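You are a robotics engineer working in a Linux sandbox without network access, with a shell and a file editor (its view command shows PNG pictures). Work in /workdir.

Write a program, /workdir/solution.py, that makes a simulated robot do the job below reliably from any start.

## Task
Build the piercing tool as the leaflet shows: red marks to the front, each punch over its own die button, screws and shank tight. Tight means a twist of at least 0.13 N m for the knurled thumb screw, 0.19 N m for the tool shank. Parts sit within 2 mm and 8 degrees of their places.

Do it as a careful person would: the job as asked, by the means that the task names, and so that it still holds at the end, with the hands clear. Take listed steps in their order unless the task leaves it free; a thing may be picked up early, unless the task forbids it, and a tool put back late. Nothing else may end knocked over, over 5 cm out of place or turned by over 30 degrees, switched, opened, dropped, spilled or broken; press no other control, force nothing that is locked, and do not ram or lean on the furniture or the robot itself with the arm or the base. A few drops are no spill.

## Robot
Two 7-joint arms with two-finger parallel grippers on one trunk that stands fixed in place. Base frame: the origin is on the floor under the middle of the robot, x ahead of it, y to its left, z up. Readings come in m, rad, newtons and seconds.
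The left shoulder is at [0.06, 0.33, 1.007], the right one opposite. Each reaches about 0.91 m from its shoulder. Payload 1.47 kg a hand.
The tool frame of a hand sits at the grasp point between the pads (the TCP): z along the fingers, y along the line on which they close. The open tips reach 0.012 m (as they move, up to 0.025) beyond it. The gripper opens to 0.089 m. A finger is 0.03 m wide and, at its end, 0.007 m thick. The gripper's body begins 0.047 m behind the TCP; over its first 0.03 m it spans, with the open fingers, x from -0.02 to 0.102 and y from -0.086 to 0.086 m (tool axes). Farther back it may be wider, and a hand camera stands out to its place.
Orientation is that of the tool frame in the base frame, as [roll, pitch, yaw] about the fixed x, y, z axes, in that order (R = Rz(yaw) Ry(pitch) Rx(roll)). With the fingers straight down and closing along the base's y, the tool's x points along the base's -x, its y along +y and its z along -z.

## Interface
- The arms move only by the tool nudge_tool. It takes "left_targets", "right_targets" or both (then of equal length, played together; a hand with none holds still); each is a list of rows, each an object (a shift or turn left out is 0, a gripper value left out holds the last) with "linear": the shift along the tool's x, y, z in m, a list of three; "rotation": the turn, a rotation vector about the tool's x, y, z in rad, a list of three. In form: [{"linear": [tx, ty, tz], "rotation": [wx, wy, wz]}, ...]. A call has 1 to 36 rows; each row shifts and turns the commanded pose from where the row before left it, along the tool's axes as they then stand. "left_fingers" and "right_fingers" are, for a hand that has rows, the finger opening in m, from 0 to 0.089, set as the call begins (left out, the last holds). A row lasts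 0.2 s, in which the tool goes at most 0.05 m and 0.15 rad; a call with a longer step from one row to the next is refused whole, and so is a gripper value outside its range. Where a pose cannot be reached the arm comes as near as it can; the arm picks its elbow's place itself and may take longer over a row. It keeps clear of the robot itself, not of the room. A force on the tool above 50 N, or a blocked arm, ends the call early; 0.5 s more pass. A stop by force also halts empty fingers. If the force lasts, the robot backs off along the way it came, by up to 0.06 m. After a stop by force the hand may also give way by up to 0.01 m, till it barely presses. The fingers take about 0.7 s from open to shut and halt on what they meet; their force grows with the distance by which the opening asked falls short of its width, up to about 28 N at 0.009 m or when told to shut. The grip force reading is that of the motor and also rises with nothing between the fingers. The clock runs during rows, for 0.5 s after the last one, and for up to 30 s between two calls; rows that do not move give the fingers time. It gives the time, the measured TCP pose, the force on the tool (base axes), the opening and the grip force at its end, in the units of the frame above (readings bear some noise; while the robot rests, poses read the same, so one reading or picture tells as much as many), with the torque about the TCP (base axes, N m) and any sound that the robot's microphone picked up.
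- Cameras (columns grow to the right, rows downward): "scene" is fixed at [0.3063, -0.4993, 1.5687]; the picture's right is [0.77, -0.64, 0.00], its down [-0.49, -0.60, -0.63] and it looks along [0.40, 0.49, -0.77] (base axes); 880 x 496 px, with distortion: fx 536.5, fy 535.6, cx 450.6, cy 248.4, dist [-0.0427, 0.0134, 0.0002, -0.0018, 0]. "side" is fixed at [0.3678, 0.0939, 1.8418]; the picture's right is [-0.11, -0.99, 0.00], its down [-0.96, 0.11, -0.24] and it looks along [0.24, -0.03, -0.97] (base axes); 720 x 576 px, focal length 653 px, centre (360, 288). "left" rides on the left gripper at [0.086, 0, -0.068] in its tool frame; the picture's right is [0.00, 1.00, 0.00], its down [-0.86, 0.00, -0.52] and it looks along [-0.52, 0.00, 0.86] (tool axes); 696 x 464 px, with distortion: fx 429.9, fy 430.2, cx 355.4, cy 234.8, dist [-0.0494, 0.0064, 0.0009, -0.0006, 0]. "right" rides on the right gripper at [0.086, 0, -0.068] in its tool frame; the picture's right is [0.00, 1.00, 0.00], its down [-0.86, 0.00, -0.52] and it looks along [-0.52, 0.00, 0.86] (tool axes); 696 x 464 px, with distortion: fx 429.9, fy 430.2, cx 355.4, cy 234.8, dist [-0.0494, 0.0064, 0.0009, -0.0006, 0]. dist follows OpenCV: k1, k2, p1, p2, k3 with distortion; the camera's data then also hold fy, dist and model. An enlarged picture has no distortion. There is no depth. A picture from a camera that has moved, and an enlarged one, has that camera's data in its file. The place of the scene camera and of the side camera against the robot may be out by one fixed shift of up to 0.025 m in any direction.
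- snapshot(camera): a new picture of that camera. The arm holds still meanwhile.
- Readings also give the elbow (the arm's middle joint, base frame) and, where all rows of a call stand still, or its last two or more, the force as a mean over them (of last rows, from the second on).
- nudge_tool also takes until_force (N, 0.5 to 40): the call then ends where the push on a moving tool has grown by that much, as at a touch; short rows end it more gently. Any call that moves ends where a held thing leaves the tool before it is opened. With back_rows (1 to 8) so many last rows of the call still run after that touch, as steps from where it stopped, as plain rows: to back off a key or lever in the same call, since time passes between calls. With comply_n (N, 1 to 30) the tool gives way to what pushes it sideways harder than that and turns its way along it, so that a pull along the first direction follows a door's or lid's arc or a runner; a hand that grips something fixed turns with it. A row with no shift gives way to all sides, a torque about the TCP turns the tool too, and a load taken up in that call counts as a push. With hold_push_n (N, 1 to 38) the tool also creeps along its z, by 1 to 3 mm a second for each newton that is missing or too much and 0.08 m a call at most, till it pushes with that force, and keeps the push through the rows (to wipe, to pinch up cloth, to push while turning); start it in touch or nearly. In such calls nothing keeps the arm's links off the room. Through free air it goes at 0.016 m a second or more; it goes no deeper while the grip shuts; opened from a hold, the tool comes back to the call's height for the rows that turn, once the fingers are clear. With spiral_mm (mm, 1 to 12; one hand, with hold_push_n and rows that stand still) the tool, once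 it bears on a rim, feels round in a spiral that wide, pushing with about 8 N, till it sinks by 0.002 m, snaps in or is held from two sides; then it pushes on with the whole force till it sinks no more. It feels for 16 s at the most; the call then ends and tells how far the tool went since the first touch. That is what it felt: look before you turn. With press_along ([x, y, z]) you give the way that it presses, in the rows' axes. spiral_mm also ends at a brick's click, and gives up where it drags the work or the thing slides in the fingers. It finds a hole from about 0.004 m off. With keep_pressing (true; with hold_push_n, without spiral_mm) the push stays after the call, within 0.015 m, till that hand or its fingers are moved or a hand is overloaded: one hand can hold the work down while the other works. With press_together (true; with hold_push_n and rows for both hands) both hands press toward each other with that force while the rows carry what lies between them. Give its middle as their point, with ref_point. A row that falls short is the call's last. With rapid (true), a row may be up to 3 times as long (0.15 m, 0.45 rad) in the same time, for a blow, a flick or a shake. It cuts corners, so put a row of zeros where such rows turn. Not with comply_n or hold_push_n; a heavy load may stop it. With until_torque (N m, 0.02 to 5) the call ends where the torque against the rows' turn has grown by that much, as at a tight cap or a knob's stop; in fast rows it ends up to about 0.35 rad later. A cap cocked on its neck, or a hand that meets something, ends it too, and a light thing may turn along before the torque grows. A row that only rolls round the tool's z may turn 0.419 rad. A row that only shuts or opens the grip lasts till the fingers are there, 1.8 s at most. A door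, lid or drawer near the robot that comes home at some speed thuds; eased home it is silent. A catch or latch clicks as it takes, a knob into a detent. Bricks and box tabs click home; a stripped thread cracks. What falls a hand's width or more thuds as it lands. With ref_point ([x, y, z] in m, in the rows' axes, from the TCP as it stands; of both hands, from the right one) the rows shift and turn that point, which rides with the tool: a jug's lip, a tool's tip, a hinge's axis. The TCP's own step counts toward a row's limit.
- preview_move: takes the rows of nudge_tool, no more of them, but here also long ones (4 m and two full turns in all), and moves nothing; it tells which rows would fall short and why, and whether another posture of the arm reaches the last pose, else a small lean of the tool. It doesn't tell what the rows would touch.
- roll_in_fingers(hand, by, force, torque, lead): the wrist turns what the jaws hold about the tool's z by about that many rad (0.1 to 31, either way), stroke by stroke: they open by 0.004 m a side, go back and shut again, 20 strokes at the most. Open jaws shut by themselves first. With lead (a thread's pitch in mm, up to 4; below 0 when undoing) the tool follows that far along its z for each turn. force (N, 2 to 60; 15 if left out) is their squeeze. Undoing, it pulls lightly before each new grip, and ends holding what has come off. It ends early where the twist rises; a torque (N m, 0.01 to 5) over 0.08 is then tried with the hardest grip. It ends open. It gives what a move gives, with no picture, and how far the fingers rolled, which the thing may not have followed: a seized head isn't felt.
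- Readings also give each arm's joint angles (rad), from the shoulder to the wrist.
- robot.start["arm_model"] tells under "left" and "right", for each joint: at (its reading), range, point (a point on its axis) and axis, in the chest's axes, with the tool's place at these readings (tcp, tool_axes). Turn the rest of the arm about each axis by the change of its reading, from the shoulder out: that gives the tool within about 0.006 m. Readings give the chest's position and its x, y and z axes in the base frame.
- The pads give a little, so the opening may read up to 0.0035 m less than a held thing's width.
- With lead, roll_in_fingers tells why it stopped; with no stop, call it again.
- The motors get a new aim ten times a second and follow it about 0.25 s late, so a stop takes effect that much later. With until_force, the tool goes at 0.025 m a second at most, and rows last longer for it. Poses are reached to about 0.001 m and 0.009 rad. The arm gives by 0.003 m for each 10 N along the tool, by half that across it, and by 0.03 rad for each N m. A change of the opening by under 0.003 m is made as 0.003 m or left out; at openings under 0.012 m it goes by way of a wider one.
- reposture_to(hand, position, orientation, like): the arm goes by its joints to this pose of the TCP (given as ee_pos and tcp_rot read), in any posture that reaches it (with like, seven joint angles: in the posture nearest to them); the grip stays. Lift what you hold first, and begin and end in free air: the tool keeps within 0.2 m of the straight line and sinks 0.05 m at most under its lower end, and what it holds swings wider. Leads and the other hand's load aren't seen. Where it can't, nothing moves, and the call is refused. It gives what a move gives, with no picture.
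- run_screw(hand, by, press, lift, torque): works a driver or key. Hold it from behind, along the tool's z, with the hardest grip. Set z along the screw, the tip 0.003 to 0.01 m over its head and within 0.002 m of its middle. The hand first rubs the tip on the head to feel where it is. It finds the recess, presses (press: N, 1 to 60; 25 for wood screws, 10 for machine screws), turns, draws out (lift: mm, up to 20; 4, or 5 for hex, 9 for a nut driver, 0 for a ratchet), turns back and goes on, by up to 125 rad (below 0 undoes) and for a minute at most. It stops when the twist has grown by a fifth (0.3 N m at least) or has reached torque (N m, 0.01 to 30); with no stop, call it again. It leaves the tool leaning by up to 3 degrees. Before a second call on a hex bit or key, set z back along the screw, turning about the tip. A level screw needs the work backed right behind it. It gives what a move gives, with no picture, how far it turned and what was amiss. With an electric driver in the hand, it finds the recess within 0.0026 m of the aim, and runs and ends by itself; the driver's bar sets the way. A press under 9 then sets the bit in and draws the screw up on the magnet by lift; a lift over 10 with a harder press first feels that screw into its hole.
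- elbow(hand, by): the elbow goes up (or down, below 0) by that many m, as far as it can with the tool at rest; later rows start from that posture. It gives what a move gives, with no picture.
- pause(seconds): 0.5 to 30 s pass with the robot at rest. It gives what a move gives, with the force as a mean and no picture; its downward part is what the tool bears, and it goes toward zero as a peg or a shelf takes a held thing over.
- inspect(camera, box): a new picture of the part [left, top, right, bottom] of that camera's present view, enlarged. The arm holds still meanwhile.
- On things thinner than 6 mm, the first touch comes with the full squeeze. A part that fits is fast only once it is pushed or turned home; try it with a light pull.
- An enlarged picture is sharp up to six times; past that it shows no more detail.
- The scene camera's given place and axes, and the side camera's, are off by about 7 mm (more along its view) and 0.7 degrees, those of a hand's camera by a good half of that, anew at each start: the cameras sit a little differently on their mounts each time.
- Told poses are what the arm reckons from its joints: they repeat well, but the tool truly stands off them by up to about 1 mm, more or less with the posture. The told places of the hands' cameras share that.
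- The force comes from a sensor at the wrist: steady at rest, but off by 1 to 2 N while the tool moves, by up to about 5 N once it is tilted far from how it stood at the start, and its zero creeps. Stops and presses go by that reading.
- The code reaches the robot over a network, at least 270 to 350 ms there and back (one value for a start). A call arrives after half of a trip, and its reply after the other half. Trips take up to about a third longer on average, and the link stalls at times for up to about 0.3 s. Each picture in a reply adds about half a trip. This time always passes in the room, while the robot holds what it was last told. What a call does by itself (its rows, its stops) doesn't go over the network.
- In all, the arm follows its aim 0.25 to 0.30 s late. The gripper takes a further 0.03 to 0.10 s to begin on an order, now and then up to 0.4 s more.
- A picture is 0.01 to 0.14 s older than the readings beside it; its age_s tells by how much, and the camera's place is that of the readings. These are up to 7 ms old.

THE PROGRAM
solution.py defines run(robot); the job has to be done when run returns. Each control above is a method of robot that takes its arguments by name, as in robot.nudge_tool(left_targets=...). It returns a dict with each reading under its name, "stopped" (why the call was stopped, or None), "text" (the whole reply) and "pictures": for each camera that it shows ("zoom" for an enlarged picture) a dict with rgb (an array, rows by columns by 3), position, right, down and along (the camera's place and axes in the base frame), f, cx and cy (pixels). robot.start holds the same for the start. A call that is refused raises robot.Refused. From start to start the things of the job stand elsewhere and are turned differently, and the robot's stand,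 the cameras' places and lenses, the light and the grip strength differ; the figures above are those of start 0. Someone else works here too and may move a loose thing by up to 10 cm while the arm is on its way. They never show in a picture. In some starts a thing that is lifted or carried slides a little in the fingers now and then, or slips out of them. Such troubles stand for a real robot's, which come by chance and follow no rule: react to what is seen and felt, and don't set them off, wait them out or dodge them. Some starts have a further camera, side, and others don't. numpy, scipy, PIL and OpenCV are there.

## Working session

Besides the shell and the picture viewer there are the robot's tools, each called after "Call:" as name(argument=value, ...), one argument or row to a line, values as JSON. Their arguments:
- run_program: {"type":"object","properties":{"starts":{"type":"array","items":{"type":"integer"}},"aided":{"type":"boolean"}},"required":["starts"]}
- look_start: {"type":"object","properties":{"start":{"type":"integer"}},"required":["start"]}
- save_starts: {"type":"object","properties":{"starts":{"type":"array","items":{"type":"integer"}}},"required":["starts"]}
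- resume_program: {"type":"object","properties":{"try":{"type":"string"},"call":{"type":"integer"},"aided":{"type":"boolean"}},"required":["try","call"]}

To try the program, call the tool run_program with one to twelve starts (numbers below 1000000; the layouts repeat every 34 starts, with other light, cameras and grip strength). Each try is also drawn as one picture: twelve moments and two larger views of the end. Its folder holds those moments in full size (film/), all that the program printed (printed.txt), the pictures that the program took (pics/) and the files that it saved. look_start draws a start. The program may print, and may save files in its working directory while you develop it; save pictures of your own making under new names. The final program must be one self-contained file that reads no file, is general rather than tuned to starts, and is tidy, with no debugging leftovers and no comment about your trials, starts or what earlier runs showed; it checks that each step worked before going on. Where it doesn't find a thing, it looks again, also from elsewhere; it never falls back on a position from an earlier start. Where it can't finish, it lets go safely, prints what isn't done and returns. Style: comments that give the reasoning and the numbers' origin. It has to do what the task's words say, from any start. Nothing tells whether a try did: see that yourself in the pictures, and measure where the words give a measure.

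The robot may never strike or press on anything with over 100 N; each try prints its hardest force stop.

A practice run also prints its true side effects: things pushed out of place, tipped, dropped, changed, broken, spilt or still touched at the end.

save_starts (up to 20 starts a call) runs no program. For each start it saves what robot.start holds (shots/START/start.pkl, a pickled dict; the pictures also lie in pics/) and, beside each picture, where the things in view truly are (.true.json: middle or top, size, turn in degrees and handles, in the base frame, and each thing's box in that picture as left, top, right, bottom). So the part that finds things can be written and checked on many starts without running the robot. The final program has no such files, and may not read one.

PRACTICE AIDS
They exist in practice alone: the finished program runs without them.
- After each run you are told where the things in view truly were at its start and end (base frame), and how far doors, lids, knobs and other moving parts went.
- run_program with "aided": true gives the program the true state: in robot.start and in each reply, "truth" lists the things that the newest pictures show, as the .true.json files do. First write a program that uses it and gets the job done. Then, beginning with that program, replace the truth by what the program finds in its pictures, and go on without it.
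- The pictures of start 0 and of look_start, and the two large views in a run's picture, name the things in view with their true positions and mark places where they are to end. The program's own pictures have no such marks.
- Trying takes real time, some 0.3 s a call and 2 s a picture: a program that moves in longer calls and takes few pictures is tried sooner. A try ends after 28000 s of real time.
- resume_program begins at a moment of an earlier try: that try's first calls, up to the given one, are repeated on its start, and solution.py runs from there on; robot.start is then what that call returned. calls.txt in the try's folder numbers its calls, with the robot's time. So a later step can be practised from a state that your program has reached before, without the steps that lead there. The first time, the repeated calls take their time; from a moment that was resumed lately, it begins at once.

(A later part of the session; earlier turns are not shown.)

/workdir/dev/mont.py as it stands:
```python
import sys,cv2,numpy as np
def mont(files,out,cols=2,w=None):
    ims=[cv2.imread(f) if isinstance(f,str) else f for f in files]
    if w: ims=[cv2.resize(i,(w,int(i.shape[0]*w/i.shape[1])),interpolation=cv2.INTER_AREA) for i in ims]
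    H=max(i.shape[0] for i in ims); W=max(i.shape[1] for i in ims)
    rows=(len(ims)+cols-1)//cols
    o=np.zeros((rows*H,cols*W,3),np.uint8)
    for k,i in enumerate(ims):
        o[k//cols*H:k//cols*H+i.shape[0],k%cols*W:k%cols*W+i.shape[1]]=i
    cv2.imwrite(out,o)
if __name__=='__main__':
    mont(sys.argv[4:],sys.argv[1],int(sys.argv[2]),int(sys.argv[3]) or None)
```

```bash
cd /workdir && R=runs/048_start0; awk '$1>=74&&$1<=232' $R/log.txt | grep -v "suspect\|sure\|wide" | cut -c1-130; python3 dev/mont.py v/m.png 2 696 $R/n0169_held.jpg $R/n0169_guide.jpg $R/n0174_held.jpg $R/n0174_guide.jpg 2>&1 | tail -1; ls $R | grep -E "n01[67]"
```

```text
81 held [0.15 0.08 0.19] [ 0.08 -0.25  0.08] 0.7
81 guide [0.13 0.48 0.82] [ 0.   -0.    0.01] 0.91
81 miss [ 0.77  0.11 14.86] [ 0.08 -0.27  0.07]
86 went to [ 0.08  0.15 -0.2 ] [-0.01  0.02  0.05] [-1.   1.   3.3] None
89 placed [0.59 0.44 7.79] [-0.08 -0.04 -0.01] 0.74 [np.float64(0.58), np.float64(0.67), np.float64(0.7)]
89 TROUBLE right dowel pin it has not gone right down
100 found 0.69 [731.2 -19.3 750.4] yaw -89.94 tilt 0.00
100   truth [([730.0, -19.0, 774.0], -90.0, 0)] mid [731.2 -19.3 773.9] [ 0. -0.  1.]
100 packing plate  6.9 l az0 l15 at [21  0  5] w56 d0.0 spare 178 26 tw 101 69 to [712  30 762] y0
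102 seen [-0.12 -1.44 -0.31] [-0.94 -1.25  0.28] 0.89
105 seen [-0.1  -0.05  0.17] [ 0.17 -0.11 -0.01] 0.87
106 down [ 0.14  0.43 -0.43] [-0.04 -0.01  0.14] [0.5 0.  0. ] None
107 shut [-0.3 -0.2  0.1] 0.0561
110 held [-0.2   0.11 -0.19] [ 0.   -0.16 -0.18] 0.71
110 guide [-0.49 -0.11  0.63] [ 0.    0.   -0.02] 0.83
117 held [0.07 0.03 0.06] [-0.02 -0.11  0.04] 0.72
117 guide [-0.62 -0.07  0.24] [ 0.    0.   -0.02] 0.81
117 miss [-0.23  0.16 38.29] [-0.15 -0.08  0.01]
118 went to [ 0.63  0.28 -0.21] [ 0.02 -0.06 -0.06] [-1.1  0.3  1.3] None
121 placed [ 0.48  0.18 -0.43] [0.02 0.01 0.06] 0.83 [np.float64(0.77), np.float64(0.77), np.float64(0.26), np.float64(0.22), np.f
121 die plate PUSH 16.9 l az56 l20 at [-76 -15   9] w0 d0.0 spare 48 62 tw 25 19 to [831 101 740] y37
123 seen [ 0.   -0.65  0.49] [-0.2   0.14  0.41] 0.92
126 seen [-0.22  0.2   0.33] [ 0.72  0.24 -0.09] 0.92
127 down [-0.19  0.16  0.28] [-0.03 -0.1  -0.19] [ 0.2 -0.1  0.2] None
128 pushed [-0.2  1.6  3.6] None
139 found 0.82 [835.4  99.8 740.5] yaw -58.89 tilt 0.16
139   truth [([834.0, 100.0, 746.0], -59.0, 0)] mid [835.4  99.8 747. ] [0. 0. 1.]
139 die plate  13.2 l az0 l45 at [ 1  0 12] w56 d0.0 spare 30 238 tw 66 -13 to [577 -40 740] y60
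141 seen [-0.71  0.05 -0.62] [0.94 0.33 0.16] 0.9
144 seen [-0.06  0.08 -0.25] [ 0.07  0.04 -0.05] 0.86
145 down [-0.12  0.3  -0.35] [-0.14 -0.01 -0.05] [ 1.   0.2 -0.1] None
146 shut [ 1.9 -0.8  1.6] 0.0561
150 held [-0.15  0.11 -0.41] [ 0.06 -0.14 -0.16] 0.73
152 set down [0.02 0.49 0.23] [ 0.47 -0.31 -0.14] [ 0.6 -0.1  3.4] None
154 die plate  5.3 l az0 l10 at [-6  0  7] w56 d2.4 spare 142 27 tw -6 69 to [712  30 768] y0
156 seen [-0.59 -0.45 -0.31] [-0.73  0.25  0.25] 0.94
159 seen [-0.24 -0.21 -0.23] [ 0.65 -0.08 -0.06] 0.93
160 down [0.01 0.48 0.31] [-0.08  0.04  0.19] [ 0.2 -0.4  0.5] None
161 shut [ 0.2 -0.3  0.1] 0.0561
165 held [0.59 0.08 0.29] [ 0.04 -0.37 -0.29] 0.7
165 guide [2.38 0.09 0.37] [ 0.   -0.   -0.02] 0.97
173 held [-0.19  0.05 -0.25] [0.07 0.3  0.02] 0.72
173 guide [ 2.33 -0.13  0.11] [ 0.    0.   -0.06] 0.9
173 miss [-0.41 -0.69 31.72] [0.01 0.34 0.12]
175 went to [ 0.66  0.71 29.01] [ 0.19 -0.51 -0.09] [ 0.2 -0.2 -2.8] stopped in row 8 (le
177 held [-0.04 -0.01 -0.04] [0.05 0.02 0.04] 0.72
177 guide [ 2.41 -0.21  0.08] [ 0.    0.   -0.08] 0.89
177 miss [ 0.32  0.08 32.07] [-0.18 -0.03  0.03]
178 went to [ 0.3   0.88 29.18] [ 0.16 -0.51 -0.09] [-0.3 -0.4 -2. ] stopped in row 8 (le
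180 held [-0.01  0.   -0.  ] [ 0.05 -0.01 -0.01] 0.72
180 guide [2.42 0.03 0.19] [ 0.    0.   -0.09] 0.89
180 miss [-1.38 -0.27 32.62] [0.   0.11 0.01]
182 went to [ 0.71  1.25 29.06] [ 0.22 -0.32 -0.05] [ 0.  -0.3 -1.2] stopped in row 8 (le
184 held [-0.02  0.01 -0.01] [0.02 0.   0.  ] 0.72
184 guide [ 2.45 -0.1   0.06] [ 0.    0.   -0.08] 0.89
184 miss [ 2.85  0.15 32.43] [-0.06  0.18 -0.03]
189 went to [ 0.68  1.2  28.95] [ 0.22 -0.33  0.39] [ 0.   0.2 -1.3] stopped in row 8 (le
191 held [0.06 0.01 0.04] [ 0.05 -0.04 -0.03] 0.73
191 guide [ 2.45 -0.17  0.04] [ 0.    0.   -0.09] 0.9
191 miss [-1.8 -1.4 32.5] [0.16 0.07 0.33]
194 went to [ 0.28  1.11 29.27] [ 0.15 -0.24 -0.18] [-0.3  0.  -1.8] stopped in row 8 (le
196 held [-0.04  0.01 -0.02] [0.04 0.01 0.01] 0.72
196 guide [ 2.54 -0.17  0.15] [ 0.    0.   -0.07] 0.9
196 miss [ 1.23  1.97 32.75] [-0.01  0.15 -0.15]
202 went to [ 0.43  1.33 28.41] [ 0.32 -0.53 -0.18] [-0.1  0.  -1.6] stopped in row 9 (le
204 held [ 0.01  0.01 -0.02] [ 0.04 -0.04 -0.02] 0.72
204 guide [2.55 0.09 0.11] [ 0.    0.   -0.06] 0.89
204 miss [ 0.17 -1.73 32.62] [-0.1  -0.12 -0.3 ]
210 went to [ 0.64  1.32 29.08] [-0.02 -0.52 -0.31] [ 0.1 -0.2 -1.5] stopped in row 8 (le
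212 held [-0.01 -0.02  0.05] [0.03 0.06 0.04] 0.73
212 guide [ 2.45 -0.31  0.06] [ 0.    0.   -0.09] 0.9
212 miss [-0.72  2.37 31.9 ] [-0.17  0.45  0.17]
218 went to [ 0.3   1.26 28.93] [ 0.55 -0.29 -0.1 ] [ 0.  -0.2 -1.5] stopped in row 8 (le
219 TROUBLE die plate it does not go in
220 die plate  4.4 l az0 l10 at [-6  0  6] w56 d2.8 spare 24 26 tw 68 69 to [712  30 768] y0
222 held [ 0.27 -0.02  0.28] [-0.04 -0.43 -0.1 ] 0.69
222 guide [ 2.45 -0.23  0.21] [ 0.    0.   -0.09] 0.98
228 held [-0.25  0.03 -0.29] [0.03 0.34 0.06] 0.73
228 guide [2.45 0.03 0.12] [ 0.    0.   -0.08] 0.9
228 miss [-0.17  0.32 31.78] [0.05 0.32 0.15]
232 went to [-0.12  0.86 28.86] [ 0.24 -0.51  0.01] [-0.2 -0.3 -2. ] stopped in row 8 (le
AttributeError: 'NoneType' object has no attribute 'shape'
n0165_guide.jpg
n0165_held.jpg
n0173_guide.jpg
n0173_held.jpg
n0177_guide.jpg
n0177_held.jpg
```

```bash
cd /workdir && wc -l src/*.py && cat dev/build.sh && python3 dev/mont.py v/m.png 2 696 runs/048_start0/n0165_{held,guide}.jpg runs/048_start0/n0173_{held,guide}.jpg
```

```text
   224 src/a_geometry.py
   219 src/b_parts.py
   310 src/c_vision.py
   291 src/d_arm.py
   142 src/e_grips.py
   230 src/f_scene.py
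   349 src/g_plans.py
   558 src/h_job.py
  2323 total
#!/bin/bash
# usage: build.sh [extra files]; concatenates the sources into solution.py
cd /workdir; cat src/[a-z]_*.py "$@" > solution.py; python3 -m py_compile solution.py && rm -rf __pycache__; date
```

```bash
cd /workdir && cat src/h_job.py
```

```text
# ---------------------------------------------------------------- the job
# Spots on the table (m, ahead and left of the base) from whose pictures each arm maps its side.
MAP_SPOTS = {'left': [(-0.07, 0.35), (0.11, 0.35), (0.13, 0.07), (-0.08, 0.07)],
             'right': [(-0.07, -0.27), (0.11, -0.23), (0, -0.05)]}


def centred(in_hand, shape):
    """A part's pose in the hand once the pads have closed: between them, and upright to their line."""
    up, middle = in_hand[:3, 2], carry(in_hand, shape.middle)
    in_hand = turned_about(in_hand, middle, np.cross(up, unit(up * [1, 0, 1])))
    return shifted(in_hand, -EY * in_hand[1, 3])


class Job:
    def __init__(self, robot):
        self.robot, self.scene = robot, Scene()
        self.arms = self.right, self.left = Arm(robot, 'right'), Arm(robot, 'left')
        # arm: the one at work. held: the part that it holds, and in_hand: that part's pose in its tool frame.
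        self.arm, self.held, self.in_hand = self.right, None, None
        # How much has gone wrong with the present part.
        self.troubles = 0

    # ---- getting about

    def other(self, arm):
        return self.right if arm is self.left else self.left

    def hand_and_load(self, *gaps, slide=0.0):
        points = [hand_points(*gaps)]
        if self.held:
            points += [carry(self.in_hand, self.held.shape.skin - EZ * share * slide) for share in (0, 1)]
        return np.vstack(points)

    def travel(self, arm, goal, fingers=None):
        """Take a hand, and what it holds, over everything to a safe height above goal."""
        other, parking = self.other(arm), goal is arm.park
        if not other.parked and not parking:
            self.travel(other, other.park)
        # There is room under a load for it to slide down in the fingers.
        points = self.hand_and_load(arm.gap, fingers or arm.gap, slide=SLIDE)
        skyline, self.arm = self.scene.skyline(self.held), arm
        rise = max(0, skyline.rise(goal, points, 12) + 12 * MM)
        goal = shifted(goal, EZ * rise)
        arm.tidy()
        path = arm.route(goal, skyline, points, rise)
        if path is None:
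            # Sort the arm's posture out where there is room to swing, and set out from there.
            note('no route', arm.joints, fs(goal))
            roomy = pose([0.55, 0.22 * arm.side, 1.02], arm.aim[:3, :3])
            if not arm.parked:
                arm.follow(arm.route(roomy, skyline, points) or arm.path_over(roomy, skyline, points))
            arm.straighten()
            path = arm.route(goal, skyline, points, rise)
            if path is None:
                raise Trouble(f'the {arm.name} hand has no way to get there')
        arm.parked = False
        # A small error in the aim's turn grows with the way, so a second move may be needed.
        if not arm.follow(path, fingers=fingers) and apart(arm.tool, goal)[0] > (20 if parking else 2) * MM:
            arm.move(goal)
        if arm.stopped or apart(arm.tool, goal)[0] > (20 if parking else 4) * MM:
            raise Trouble(f'the {arm.name} hand did not get where it should ({arm.stopped})')
        arm.parked = parking

    def withdraw(self, arm, clear_of):
        """Draw an empty hand up along its pads, that far, and on till it is above everything."""
        clear = shifted(arm.aim, rising(arm.tool) * clear_of)
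        high = shifted(clear, EZ * max(0, self.scene.skyline().rise(clear, hand_points(OPEN), 12) + 5 * MM))
        arm.follow(arm.path(arm.aim, clear, 0.5) + arm.path(clear, high) + [high])

    def view_from(self, arm, target, distance, swing=0, lean=31):
        """Point an empty hand's camera at target, or as near to it as the fence and the reach allow."""
        target = np.minimum(target, [np.inf, arm.fence - BULGE - 5 * MM, np.inf])
        for lean in range(lean, 80, 3):
            goal = arm.viewpoint(target, distance, swing * DEG, lean * DEG)
            if arm.spare_reach(goal) > 20 * MM:
                break
        self.travel(arm, goal, OPEN)

    # ---- taking stock

    def overlook(self, arm, spot):
        target = np.r_[spot, self.scene.table]
        self.view_from(arm, target, 0.38, -arm.bearing(target) / DEG, 38 if spot[0] > 0.75 else 31)
        view = arm.look()
        shift_to_pads(view)
        return view

    def survey(self):
        """Map the table with both hand cameras, and find out on the way just how these are mounted."""
        scene, views, bases = self.scene, [], []
        for arm in self.arms:
            arm.straighten()
        # The base comes first, for it tells where the table lies.
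        if not any(scene.find_base([self.overlook(self.right, (0.7, y))]) for y in (0.03, 0.17, -0.11, 0.1, -0.25)):
            raise Trouble('the base was not found')
        for arm in self.arms:
            arm.fence = scene.base.frame[1, 3] + FENCE
            wide, close = [self.overlook(arm, scene.base.frame[:2, 3] + spot) for spot in MAP_SPOTS[arm.name]], []
            for x, y, swing, lean in ((60, 0, 35, 31), (0, 25, 0, 55), (-60, 0, -30, 31), (0, -35, 0, 12)):
                target = carry(scene.base.frame, np.array([x * arm.side, y, 0]) * MM)
                self.view_from(arm, target, 0.27, swing * arm.side, lean)
                close.append(arm.look())
            arm.trim(wide + close)
            scene.base.frame = calibrate(close + wide[-1:], scene.base.frame)
            views += wide
            bases.append(scene.base.frame)
        scene.base.frame = changed(bases[0], difference(*bases) / 2)
        for arm, base in zip(self.arms, bases):
            arm.offsets['base'] = inverse(scene.base.frame) @ base
        scene.table = scene.base.frame[2, 3] - BASE_HEIGHT * MM
        scene.find_plates(views, [part for part in scene.parts if part.is_plate])
        scene.find_tray(views)
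        scene.find_fixtures(views)

    def nearer_arm(self, spot):
        return min(self.arms, key=lambda arm: np.linalg.norm(spot[:2] - arm.shoulder[:2]) - 0.04 * (arm is self.arm))

    def find(self, part):
        """Look for a part: first where it was last known to be, then farther and farther from there."""
        scene, best = self.scene, Match(0.4, None)
        last = (scene.base if part.frame is None else part).middle[:2]
        spots = scene.base.frame[:2, 3] + (MAP_SPOTS['left'] + MAP_SPOTS['right'] + [(-0.12, 0.42), (-0.12, -0.42)])
        for count, spot in enumerate([last] + sorted(spots, key=lambda spot: np.linalg.norm(spot - last))):
            for suspect in self.scan(part, spot):
                with suppress(Trouble):
                    best = max(best, self.make_sure(part, suspect), key=lambda match: match.score)
                if best.score > 0.65:
                    break
            # The longer the search, the less is asked of a find.
            if best.frame is not None and best.score > 0.55 - 0.02 * count:
                break
        if best.frame is None:
            part.frame = None
            raise Trouble('it was not found')
        frame = best.frame if part.is_plate else scene.settled(part, best.frame)
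        note('found', round(best.score, 2), fs(frame))
        part.on_tray = part.on_tray and part.frame is not None and apart(frame, part.frame)[0] < 4 * MM
        part.fallen |= tilt_of(frame) > 30 * DEG
        part.frame = frame

    def scan(self, part, spot):
        """Look down on a spot, and enlarge what may be the part. Returns the two likeliest poses at the most."""
        scene, arm, closer = self.scene, self.nearer_arm(spot), []
        self.view_from(arm, np.r_[spot, scene.table], 0.33)
        view = arm.look()
        note('wide', spot, view=view)
        if part.on_tray:
            scene.find_tray([view])
        for suspect in islice(scene.suspects(view, part), 6):
            zoom = arm.look(carry(suspect, part.shape.hull), 25 * MM)
            closer.append(scene.identify([zoom], part, suspect))
            note('suspect', round(closer[-1][0], 2), fs(closer[-1][1]), view=zoom, shape=part.shape, frame=closer[-1][1], hidden=scene.screens(part))
            if closer[-1].score > 0.78:
                break
        return [frame for score, frame in sorted(closer, key=lambda match: -match.score)[:2] if score > 0.42]

    def make_sure(self, part, suspect):
        """Look at a suspect closely from three places, to tell which way up and round it lies."""
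        middle, views = carry(suspect, part.shape.middle), []
        arm = self.nearer_arm(middle)
        for aside, lean in ((-0.06, 31), (0.06, 31), (0, 55)):
            self.view_from(arm, middle + aside * EY, 0.25 if part.is_plate else 0.2, 0, lean)
            views.append(arm.look(carry(suspect, part.shape.hull), 18 * MM))
        match = self.scene.identify(views, part, suspect)
        if 0.2 < match.score < 0.72 and not part.is_plate:
            match = max(match, self.scene.identify_leaning(views, part, match.frame), key=lambda found: found.score)
        for view in views: note('sure', round(match.score, 2), fs(match.frame), view=view, shape=part.shape, frame=match.frame, hidden=self.scene.screens(part))
        # A button scores about 0.1 more than the shiny pins, and so do the empty seats that look like it.
        return match._replace(score=match.score - 0.12 * bool(part.shape.lines))

    # ---- taking a part

    def rise_over(self, part, tool, gap):
        """How far a hand must rise from that pose to be well clear of the part."""
        top = carry(part.frame, part.shape.hull)[:, 2].max()
        return max(top - carry(tool, hand_points(gap))[:, 2].min(), 0) + 12 * MM

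    def sight(self, part, arm, slack):
        """Measure a part that should be where it was last seen, to within slack."""
        hidden = self.scene.screens(part)
        view = arm.look(carry(part.frame, part.shape.hull), 12 * MM)
        doubt = (3 * MM,) * 3 + (2 * DEG,) * 3 if part.is_plate else (
            3 * MM, 3 * MM, 0.7 * MM, 0.3 * DEG, 0.3 * DEG, 2 * DEG)
        doubt = spread_about(part.frame, part.shape.middle, doubt)
        frame = fit([view], part.shape, part.frame, SEARCH[2:] + (0.2,), doubt, hidden).frame
        score = likeness([view], part.shape, frame, hidden, 0.1)
        note('seen', ds(part.frame, frame), round(score, 2), view=view, shape=part.shape, frame=frame, hidden=hidden)
        # A part in plain view scores 0.7 to 0.9. After a search it is known to be there, however it is lit.
        if score < (0.25 if self.troubles else 0.45) or apart(part.frame, frame)[0] > slack:
            raise Trouble('it is not where it was')
        part.frame = frame

    def reach_for(self, part, arm, tool, gap):
        """Bring the open hand to that pose in the part's frame, with two looks on the way down."""
        self.travel(arm, part.frame @ tool, OPEN)
        self.sight(part, arm, 8 * MM)
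        goal = part.frame @ tool
        rise = rising(goal) * self.rise_over(part, goal, gap)
        arm.set_fingers(gap)
        arm.move(shifted(goal, rise), 0.6)
        self.sight(part, arm, 5 * MM)
        goal = part.frame @ tool
        near = shifted(goal, 0.8 * rise)
        if arm.follow([near] + arm.path(near, goal) + [goal], until_force=8) and apart(arm.tool, goal)[0] > 3 * MM:
            raise Trouble('something is in the way of the fingers')
        note('down', ds(goal, arm.tool), arm.force, arm.stopped and arm.stopped[:20])

    def take(self, part, plan):
        arm, askew = plan.arm, isinstance(plan, Fetch)
        # What lies is taken with the tips right down on the ground, which the plan clears by about 1 mm.
        sink = part.frame[2, :3] * 1.2 * MM * (tilt_of(part.frame) > 30 * DEG)
        arm.tried.append(part.frame @ plan.tool)
        self.reach_for(part, arm, shifted(plan.tool, -sink), plan.width + 2 * ROOM)
        in_hand = inverse(arm.tool) @ part.frame
        arm.set_fingers(0)
        note('shut', arm.force, arm.gap)
        if not (3 * MM < arm.gap < plan.width + 6 * MM if askew else abs(arm.gap - plan.width) < 2.5 * MM):
            part.ghosts += [part.middle] * (arm.gap < 3 * MM)
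            raise Trouble('the fingers did not close on it as they should')
        arm.load, self.held, part.on_tray = arm.gap, part, False
        self.in_hand = in_hand if askew else centred(in_hand, part.shape)
        if arm.lift(25 * MM, until_force=25):
            raise Trouble('it is caught on something')

    def let_go(self, arm, frame, gap):
        """Open the fingers to that gap, leaving the part at frame, and draw the hand up."""
        part = self.held
        arm.load, self.held, part.frame = None, None, frame
        # Openings under 12 mm would go by way of a wider one.
        arm.set_fingers(max(gap, 13 * MM))
        self.withdraw(arm, self.rise_over(part, arm.tool, gap))

    def measure_held(self, arm, view):
        """Find the held part in a picture. It may have slid down between the pads, or swung about them."""
        part, hidden = self.held, self.scene.screens(self.held)
        was = view.tool @ self.in_hand
        pinch = carry(view.tool, EZ * (tip_reach(arm.gap) - 4 * MM))
        doubt = spread_in(self.in_hand, (1 * MM, 0.5 * MM, 1 * MM, 0.3 * DEG, 2 * DEG, 0.5 * DEG))

        def merit(found):
            """A change has to show plainly, all the more if it is not straight down."""
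            shift = carry(found.frame, part.shape.middle) - carry(was, part.shape.middle)
            changed_ = np.linalg.norm(shift) > 1.7 * MM or apart(was, found.frame)[1] > 3 * DEG
            return found.support - 0.07 * changed_ - min(40 * np.hypot(*shift[:2]), 0.1)
        starts = [(slide, 0, SEARCH[4:]) for slide in np.arange(0, SLIDE + 3 * MM, 3 * MM)]
        starts += product((0, 6 * MM, 12 * MM), np.array([0, -7, 7, -15, 15]) * DEG, [SEARCH[1:]])
        starts = [(shifted(turned_about(was, pinch, swing * view.tool[:3, 1]), -EZ * slide), blurs)
                  for slide, swing, blurs in starts]
        if part.is_plate and arm.gap < 15 * MM:
            # Held by its stud, the punch holder may also roll between the pads.
            doubt[5, 5] += (2 * DEG) ** 2
            starts += [(was @ at_mm(yaw=yaw * DEG), SEARCH[1:]) for yaw in (-4, 4, -8, 8, -13, 13)]
        found = max((fit([view], part.shape, start, blurs + (0.2,), doubt, hidden) for start, blurs in starts), key=merit)
        note('held', ds(was, found.frame), round(found.support, 2), view=view, shape=part.shape, frame=found.frame, hidden=hidden)
        if found.support < 0.3:
            raise Trouble('it cannot be made out between the fingers')
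        part.frame, self.in_hand = found.frame, inverse(view.tool) @ found.frame

    # ---- moving it to a better place

    def set_down(self, part, plan):
        arm, place = plan.arm, plan.place.frame
        self.travel(arm, place @ inverse(self.in_hand))
        if not isinstance(plan, Fetch):
            with suppress(Trouble):
                self.measure_held(arm, arm.look(carry(arm.tool @ self.in_hand, part.shape.hull), 25 * MM))
< truncated lines 269-289 >
...k off before rising, so that the tips do not lift its edge.
        arm.move(shifted(arm.aim, 3 * MM * unit(plan.way[-2] - plan.way[-1])), until_force=10)
        self.withdraw(arm, 30 * MM)
        self.find(part)

    # ---- putting it in

    def look_across(self, arm):
        """Measure a long part's swing with the other hand's camera, as the hand that holds it sees it end on."""
        part, other = self.held, self.other(arm)
        place = np.array([0.52, min(0.3 * other.side, other.fence - 0.27), 1.0])
        way = part.middle - place
        goal = pose(place, leaning(0.7 * np.arctan2(way[1], way[0]), 70 * DEG))
        paths = [other.path(other.aim, goal) + [goal], other.path(goal, other.park) + [other.park]]
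        if not other.rehearse(paths[0] + paths[1]):
            return
        other.follow(paths[0])
        view = other.look(carry(part.frame, part.shape.hull), 15 * MM)
        other.move(other.park)
        hidden = self.scene.screens(part) + [solid.moved(arm.tool) for solid in finger_solids(arm.gap) + HAND_BODY]
        top = carry(part.frame, 2 * part.shape.middle)
        doubt = spread_about(self.in_hand, 2 * part.shape.middle, (2 * MM,) * 3 + (0.2 * DEG, 4 * DEG, 0.2 * DEG))
        found = max((fit([view], part.shape, turned_about(part.frame, top, swing * DEG * arm.tool[:3, 1]),
                         SEARCH[2:] + (0.2,), doubt, hidden) for swing in range(-15, 16, 3)), key=lambda found: found.support)
        note('across', ds(part.frame, found.frame), round(found.support, 2), view=view, shape=part.shape, frame=found.frame, hidden=hidden)
        if found.support > 0.5:
            # The arms disagree about places, so only the swing is taken over.
            swing = turn_vector(found.frame[:3, :3] @ part.frame[:3, :3].T) @ arm.tool[:3, 1]
            part.frame = turned_about(part.frame, top, swing * arm.tool[:3, 1])
            self.in_hand = inverse(arm.tool) @ part.frame

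    def line_up(self, part, plan, doubtful=False):
        """Measure the held part and its guide in one picture; returns where its place then is."""
        arm, (goal, guide, entry, _) = plan.arm, plan.place
        mouth = carry(shifted(goal, EZ * entry), part.shape.hull * [1, 1, 0])
        view = arm.look(np.vstack([carry(arm.tool @ self.in_hand, part.shape.hull), mouth]),
                        (50 if part.is_plate else 22) * MM)
        self.measure_held(arm, view)
        if doubtful and not (part.is_plate or part.shape.lines):
            self.look_across(arm)
        if np.any(apart(self.in_hand, inverse(plan.tool)) > (4 * MM, 5 * DEG)):
            raise Trouble('it has moved in the fingers')
        # What this picture does not tell is left as the arm has seen it before.
        doubt = (1 * MM, 1 * MM, 0.5 * MM, 1e-4, 1e-4, 0.3 * DEG)
        found = fit_around(view, guide.shape, guide.frame @ arm.offsets.setdefault(guide.name, pose()),
                           doubt, self.scene.solids(guide))
        if found.support > 0.4:
            arm.offsets[guide.name] = inverse(guide.frame) @ found.frame
        note('guide', ds(guide.frame, found.frame), round(found.support, 2), view=view, shape=guide.shape, frame=found.frame, hidden=self.scene.solids(guide))
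        return guide.frame @ arm.offsets[guide.name] @ inverse(guide.frame) @ goal

    def insert(self, part, plan):
        arm, entry, relief = plan.arm, plan.place.entry, self.scene.relief(part)

        def height():
            return (arm.tool @ self.in_hand)[2, 3] - goal[2, 3]

        def miss():
            return np.hypot(*(carry(arm.tool @ self.in_hand, part.leading) - carry(goal, part.leading))[:, :2].T).max()

        def hover():
            arm.settle(shifted(goal, EZ * (entry + 3 * MM)) @ inverse(self.in_hand), carry(self.in_hand, part.leading),
                       0.3 * MM, lambda aside: relief.rise(aside, self.hand_and_load(arm.gap), 2) < 0)
        self.travel(arm, shifted(plan.place.frame, EZ * entry) @ inverse(self.in_hand))
        goal = self.line_up(part, plan)
        arm.move(shifted(goal, EZ * (entry + 10 * MM)) @ inverse(self.in_hand), 0.6)
        hover()
        # The chamfers catch within about 1 mm. If two tries fail, try in a ring round the
        # spot; a profile that has fallen is tried a little turned, too.
        offsets = [at_mm(yaw=yaw * DEG) for yaw in (8, -8) if part.fallen and part.turns < ROUND]
        offsets += [pose(turn(bearing * DEG * EZ) @ EX * 1.3 * MM) for bearing in (0, 180, 60, 240, 120, 300)]
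        for attempt, offset in enumerate([pose(), pose()] + offsets):
            # Each miss may have shifted it in the fingers, so each try is measured anew.
            goal = self.line_up(part, plan, attempt > 0 or self.troubles > 0) @ offset
            note('miss', ds(goal, arm.tool @ self.in_hand))
            if miss() > 0.45 * MM or not entry + MM < height() < entry + 6 * MM:
                hover()
            if miss() > 1.2 * MM:
                continue
            # Slowly where it may meet something: at the mouth and at the bottom.
            end, heights = plan.drop if plan.drop > 0.5 * MM else -2 * MM, [height()]
            while heights[-1] > end:
                slow = heights[-1] > entry - 3 * MM or heights[-1] < end + 6 * MM
                heights.append(max(end, heights[-1] - (1.3 if slow else 4) * MM))
            arm.follow([shifted(arm.aim, EZ * (h - heights[0])) for h in heights[1:] + [end]], until_force=12)
            note('went to', ds(goal, arm.tool @ self.in_hand), arm.force, arm.stopped and arm.stopped[:20])
            if height() < max(plan.drop + 2 * MM, entry - 8 * MM):
                break
            arm.lift(entry + 4 * MM - height())
        else:
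            raise Trouble('it does not go in')
        stuck = height() > plan.drop + 2.5 * MM
        self.let_go(arm, goal @ inverse(offset), arm.load + 2 * RELEASE)
        if stuck:
            raise Trouble('it has not gone right down')

    def locate(self, part, arm, heights=(0,)):
        """Where a picture shows a part that should be at its frame, or at one of these heights above it."""
        hidden = self.scene.screens(part)
        view = arm.look(carry(part.frame, part.shape.hull), 15 * MM + max(heights) / 3)
        doubt = (0.7 * MM, 0.7 * MM, 2 * MM, 0.3 * DEG, 0.3 * DEG, DEG)
        fits = [fit([view], part.shape, shifted(part.frame, EZ * height), SEARCH[3:] + (0.2,), doubt, hidden)
                for height in heights]
        if fits[0].support < 0.55:
            fits[0] = fit_around(view, part.shape, part.frame, doubt, hidden)
        # A picture from above tells heights poorly, so another than the expected one has to show plainly.
        frame = turned_to_lines(view, part.shape, max(fits, key=lambda found: found.support + 0.1 * (found is fits[0])).frame)
        score = likeness([view], part.shape, frame, hidden, 0.1)
        note('placed', ds(part.frame, frame), round(score, 2), [round(f.support, 2) for f in fits[:5]], view=view, shape=part.shape, frame=frame, hidden=hidden)
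        if score < 0.4 or np.hypot(*(frame - part.frame)[:2, 3]) > 3 * MM:
            raise Trouble('it is not seen in its seat')
        return frame

    def check_seated(self, part, arm):
        if self.locate(part, arm, np.arange(0, part.entry, 4 * MM))[2, 3] > part.frame[2, 3] + 2.5 * MM:
            raise Trouble('it has not gone right down')

    def square_up(self, part):
        """Feel that a button is right down, and turn it back under the fingertips if it spun as it dropped.

        Its flat leaves it about 10 degrees of play each way, which is more than the job allows.
        """
        arm, tool = Planner(self.arms, self.scene, part).touch()
        down = False
        for _ in range(7):
            self.travel(arm, part.frame @ tool, 25 * MM)
            seen = self.locate(part, arm)
            error = wrap(yaw_of(seen) - yaw_of(part.frame))
            if down and abs(error) < 3.5 * DEG:
                return
            middle = pose([*seen[:2, 3], part.frame[2, 3]], part.frame[:3, :3])
            arm.move(middle @ at_mm(z=14) @ tool, fingers=0)
            # The last 4 mm press with about 4 N. The button follows two thirds of the turn.
            arm.follow([middle @ at_mm(z=z) @ tool for z in (10, 6, 3, 0, -2, -4, -4)]
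                       + [middle @ at_mm(z=-4, yaw=-share * error) @ tool for share in (0.4, 0.8, 1.2, 1.5, 1.5)])
            down = abs((arm.tool @ inverse(tool) - middle)[2, 3]) < 2 * MM
            note('pressed', error / DEG, ds(middle, arm.tool @ inverse(tool)), arm.force)
            arm.lift(20 * MM)
        raise Trouble('it does not sit square in its seat')

    def tighten(self, part):
        """Run a threaded part down in strokes, till the wrist feels more than the twist asked for."""
        seat = shifted(self.scene.seat_of(part).frame, -EZ * part.thread)
        stroke = Planner(self.arms, self.scene, part).stroke(seat)
        arm, gap, firm = stroke.arm, stroke.width + 2 * ROOM, 0
        note('strokes', stroke.cost, arm.name, stroke.angle / DEG, np.arcsin(stroke.tool[2, 0]) / DEG, stroke.tool[:3, 3] * 1e3)
        part.frame = pose(part.frame[:3, 3], seat[:3, :3])
        self.reach_for(part, arm, stroke.tool, gap)

        def swing(start, end, pace=1.0):
            """Poses between two angles, clockwise from the start of a stroke."""
            angles = start + (end - start) * np.r_[eased(abs(end - start) / 0.145 / pace), 1]
            return [pose(part.frame[:3, 3], turn(-angle * EZ) @ seat[:3, :3]) @ stroke.tool for angle in angles]
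        # The threads are about five turns long.
        for count in range(int(9 * 2 * np.pi / stroke.angle)):
            arm.set_fingers(0)
            if abs(arm.gap - stroke.width) > 2.5 * MM:
                raise Trouble('the fingers did not close on it as they should')
            if firm == 3:
                # A stop by torque swings the hand back, so the last stroke has none, and lets go while it turns.
                arm.follow(swing(0, 0.85 * LAST_STROKE, 0.6))
                note('last stroke', arm.force, arm.torque)
                arm.follow(swing(0.85 * LAST_STROKE, LAST_STROKE, 0.3), fingers=gap)
                return self.withdraw(arm, self.rise_over(part, arm.tool, gap))
            stop = arm.follow(swing(0, stroke.angle), until_torque=1.08 * part.twist)
            angle = np.pi / 2 - wrap(yaw_of(arm.tool @ inverse(seat @ stroke.tool)) + np.pi / 2)
            # The pull that ends on letting go shows where the axis truly is: the arm gives 0.15 mm for each newton.
            pull = arm.force
            arm.set_fingers(gap)
            note('stroke %d turned %.0f' % (count, angle / DEG), pull - arm.force, part.frame[:3, 3] * 1e3, stop and stop[:50])
            part.frame = shifted(part.frame, (pull - arm.force) * [0.07 * MM, 0.07 * MM, 0])
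            arm.follow(swing(angle, 0))
            if stop or count % 3 == 2:
                with suppress(Trouble):
                    part.frame[2, 3] = max(self.locate(part, arm)[2, 3], seat[2, 3])
                arm.follow(swing(0, 0))
            # It is tight if it is right down and three strokes have met the twist. Not every
            # stroke does then, for the pads slip over the knurl at little more than that.
            firm += 'torque' in (stop or '') and part.frame[2, 3] < seat[2, 3] + 2.5 * MM
        raise Trouble('it does not get tight')

    # ---- the whole

    def plan(self, part, regrip=False):
        held = self.held and Grip(inverse(self.in_hand), self.arm.load, np.zeros(ROUND))
        return Planner(self.arms, self.scene, part, held).next_move(regrip)

    def advance(self, part):
        """Make the next move with a part."""
        if not part.seated:
            # A grip that has failed twice is changed.
            plan = self.plan(part, regrip=self.troubles % 3 == 2)
            note(part.name, desc(plan, part))
            if isinstance(plan, Push):
                return self.push(part, plan)
            if not self.held:
                self.take(part, plan)
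            if plan.place.guide is None:
                return self.set_down(part, plan)
            self.insert(part, plan)
            if plan.place.guide.name != part.guide:
                return
            if not part.shape.lines:
                self.check_seated(part, plan.arm)
            # Each arm has its own small error, so the place that both go by is the one by design.
            part.frame, part.seated = plan.place.frame, True
        if part.shape.lines:
            self.square_up(part)
        if part.twist:
            self.tighten(part)
        part.done = True

    def take_stock(self, part):
        """After trouble: see whether the part is still in the hand, and else where it is."""
        arm = self.arm
        if self.held:
            part.frame, arm.load = arm.tool @ self.in_hand, None
            arm.set_fingers(0)
            if arm.gap > 5 * MM:
                arm.load = arm.gap
                return
            self.held = None
        if not arm.parked:
            arm.set_fingers(max(arm.gap + 2 * RELEASE, 13 * MM))
            self.withdraw(arm, 30 * MM)
        self.find(part)
        part.seated = self.scene.is_seated(part)
        if part.seated:
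            seat = self.scene.seat_of(part).frame
            part.frame = shifted(seat, EZ * np.clip(part.frame[2, 3] - seat[2, 3], -part.thread, 0))

    def fit_part(self, part):
        self.troubles, unsure = 0, part.frame is None
        for arm in self.arms:
            arm.tried = []
        for _ in range(16):
            try:
                if unsure:
                    self.take_stock(part)
                unsure = False
                self.advance(part)
            except (Trouble, self.robot.Refused) as trouble:
                print(f'{part.name}: {trouble}')
                note('TROUBLE', part.name, trouble)
                self.troubles, unsure = self.troubles + 1, True
            if part.done or self.troubles > 7:
                break
        return part.done

    def stand_clear(self):
        """Put down what is still held and take the hands away."""
        if self.held:
            with suppress(Trouble, self.robot.Refused):
                plan = self.plan(self.held, regrip=True)
                (self.insert if plan.place.guide else self.set_down)(self.held, plan)
        with suppress(Trouble, self.robot.Refused):
            self.travel(self.arm, self.arm.park)


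def run(robot):
    job = Job(robot)
    try:
        job.survey()
        # Each step rests on those before it, so the first that fails ends the work.
        all(job.fit_part(part) for part in job.scene.parts)
    except (Trouble, robot.Refused) as trouble:
        print(f'Stopped: {trouble}')
    job.stand_clear()
    undone = [part.name for part in job.scene.parts if not part.done]
    print('Not done: ' + ', '.join(undone) if undone else 'The piercing tool is built.')
```

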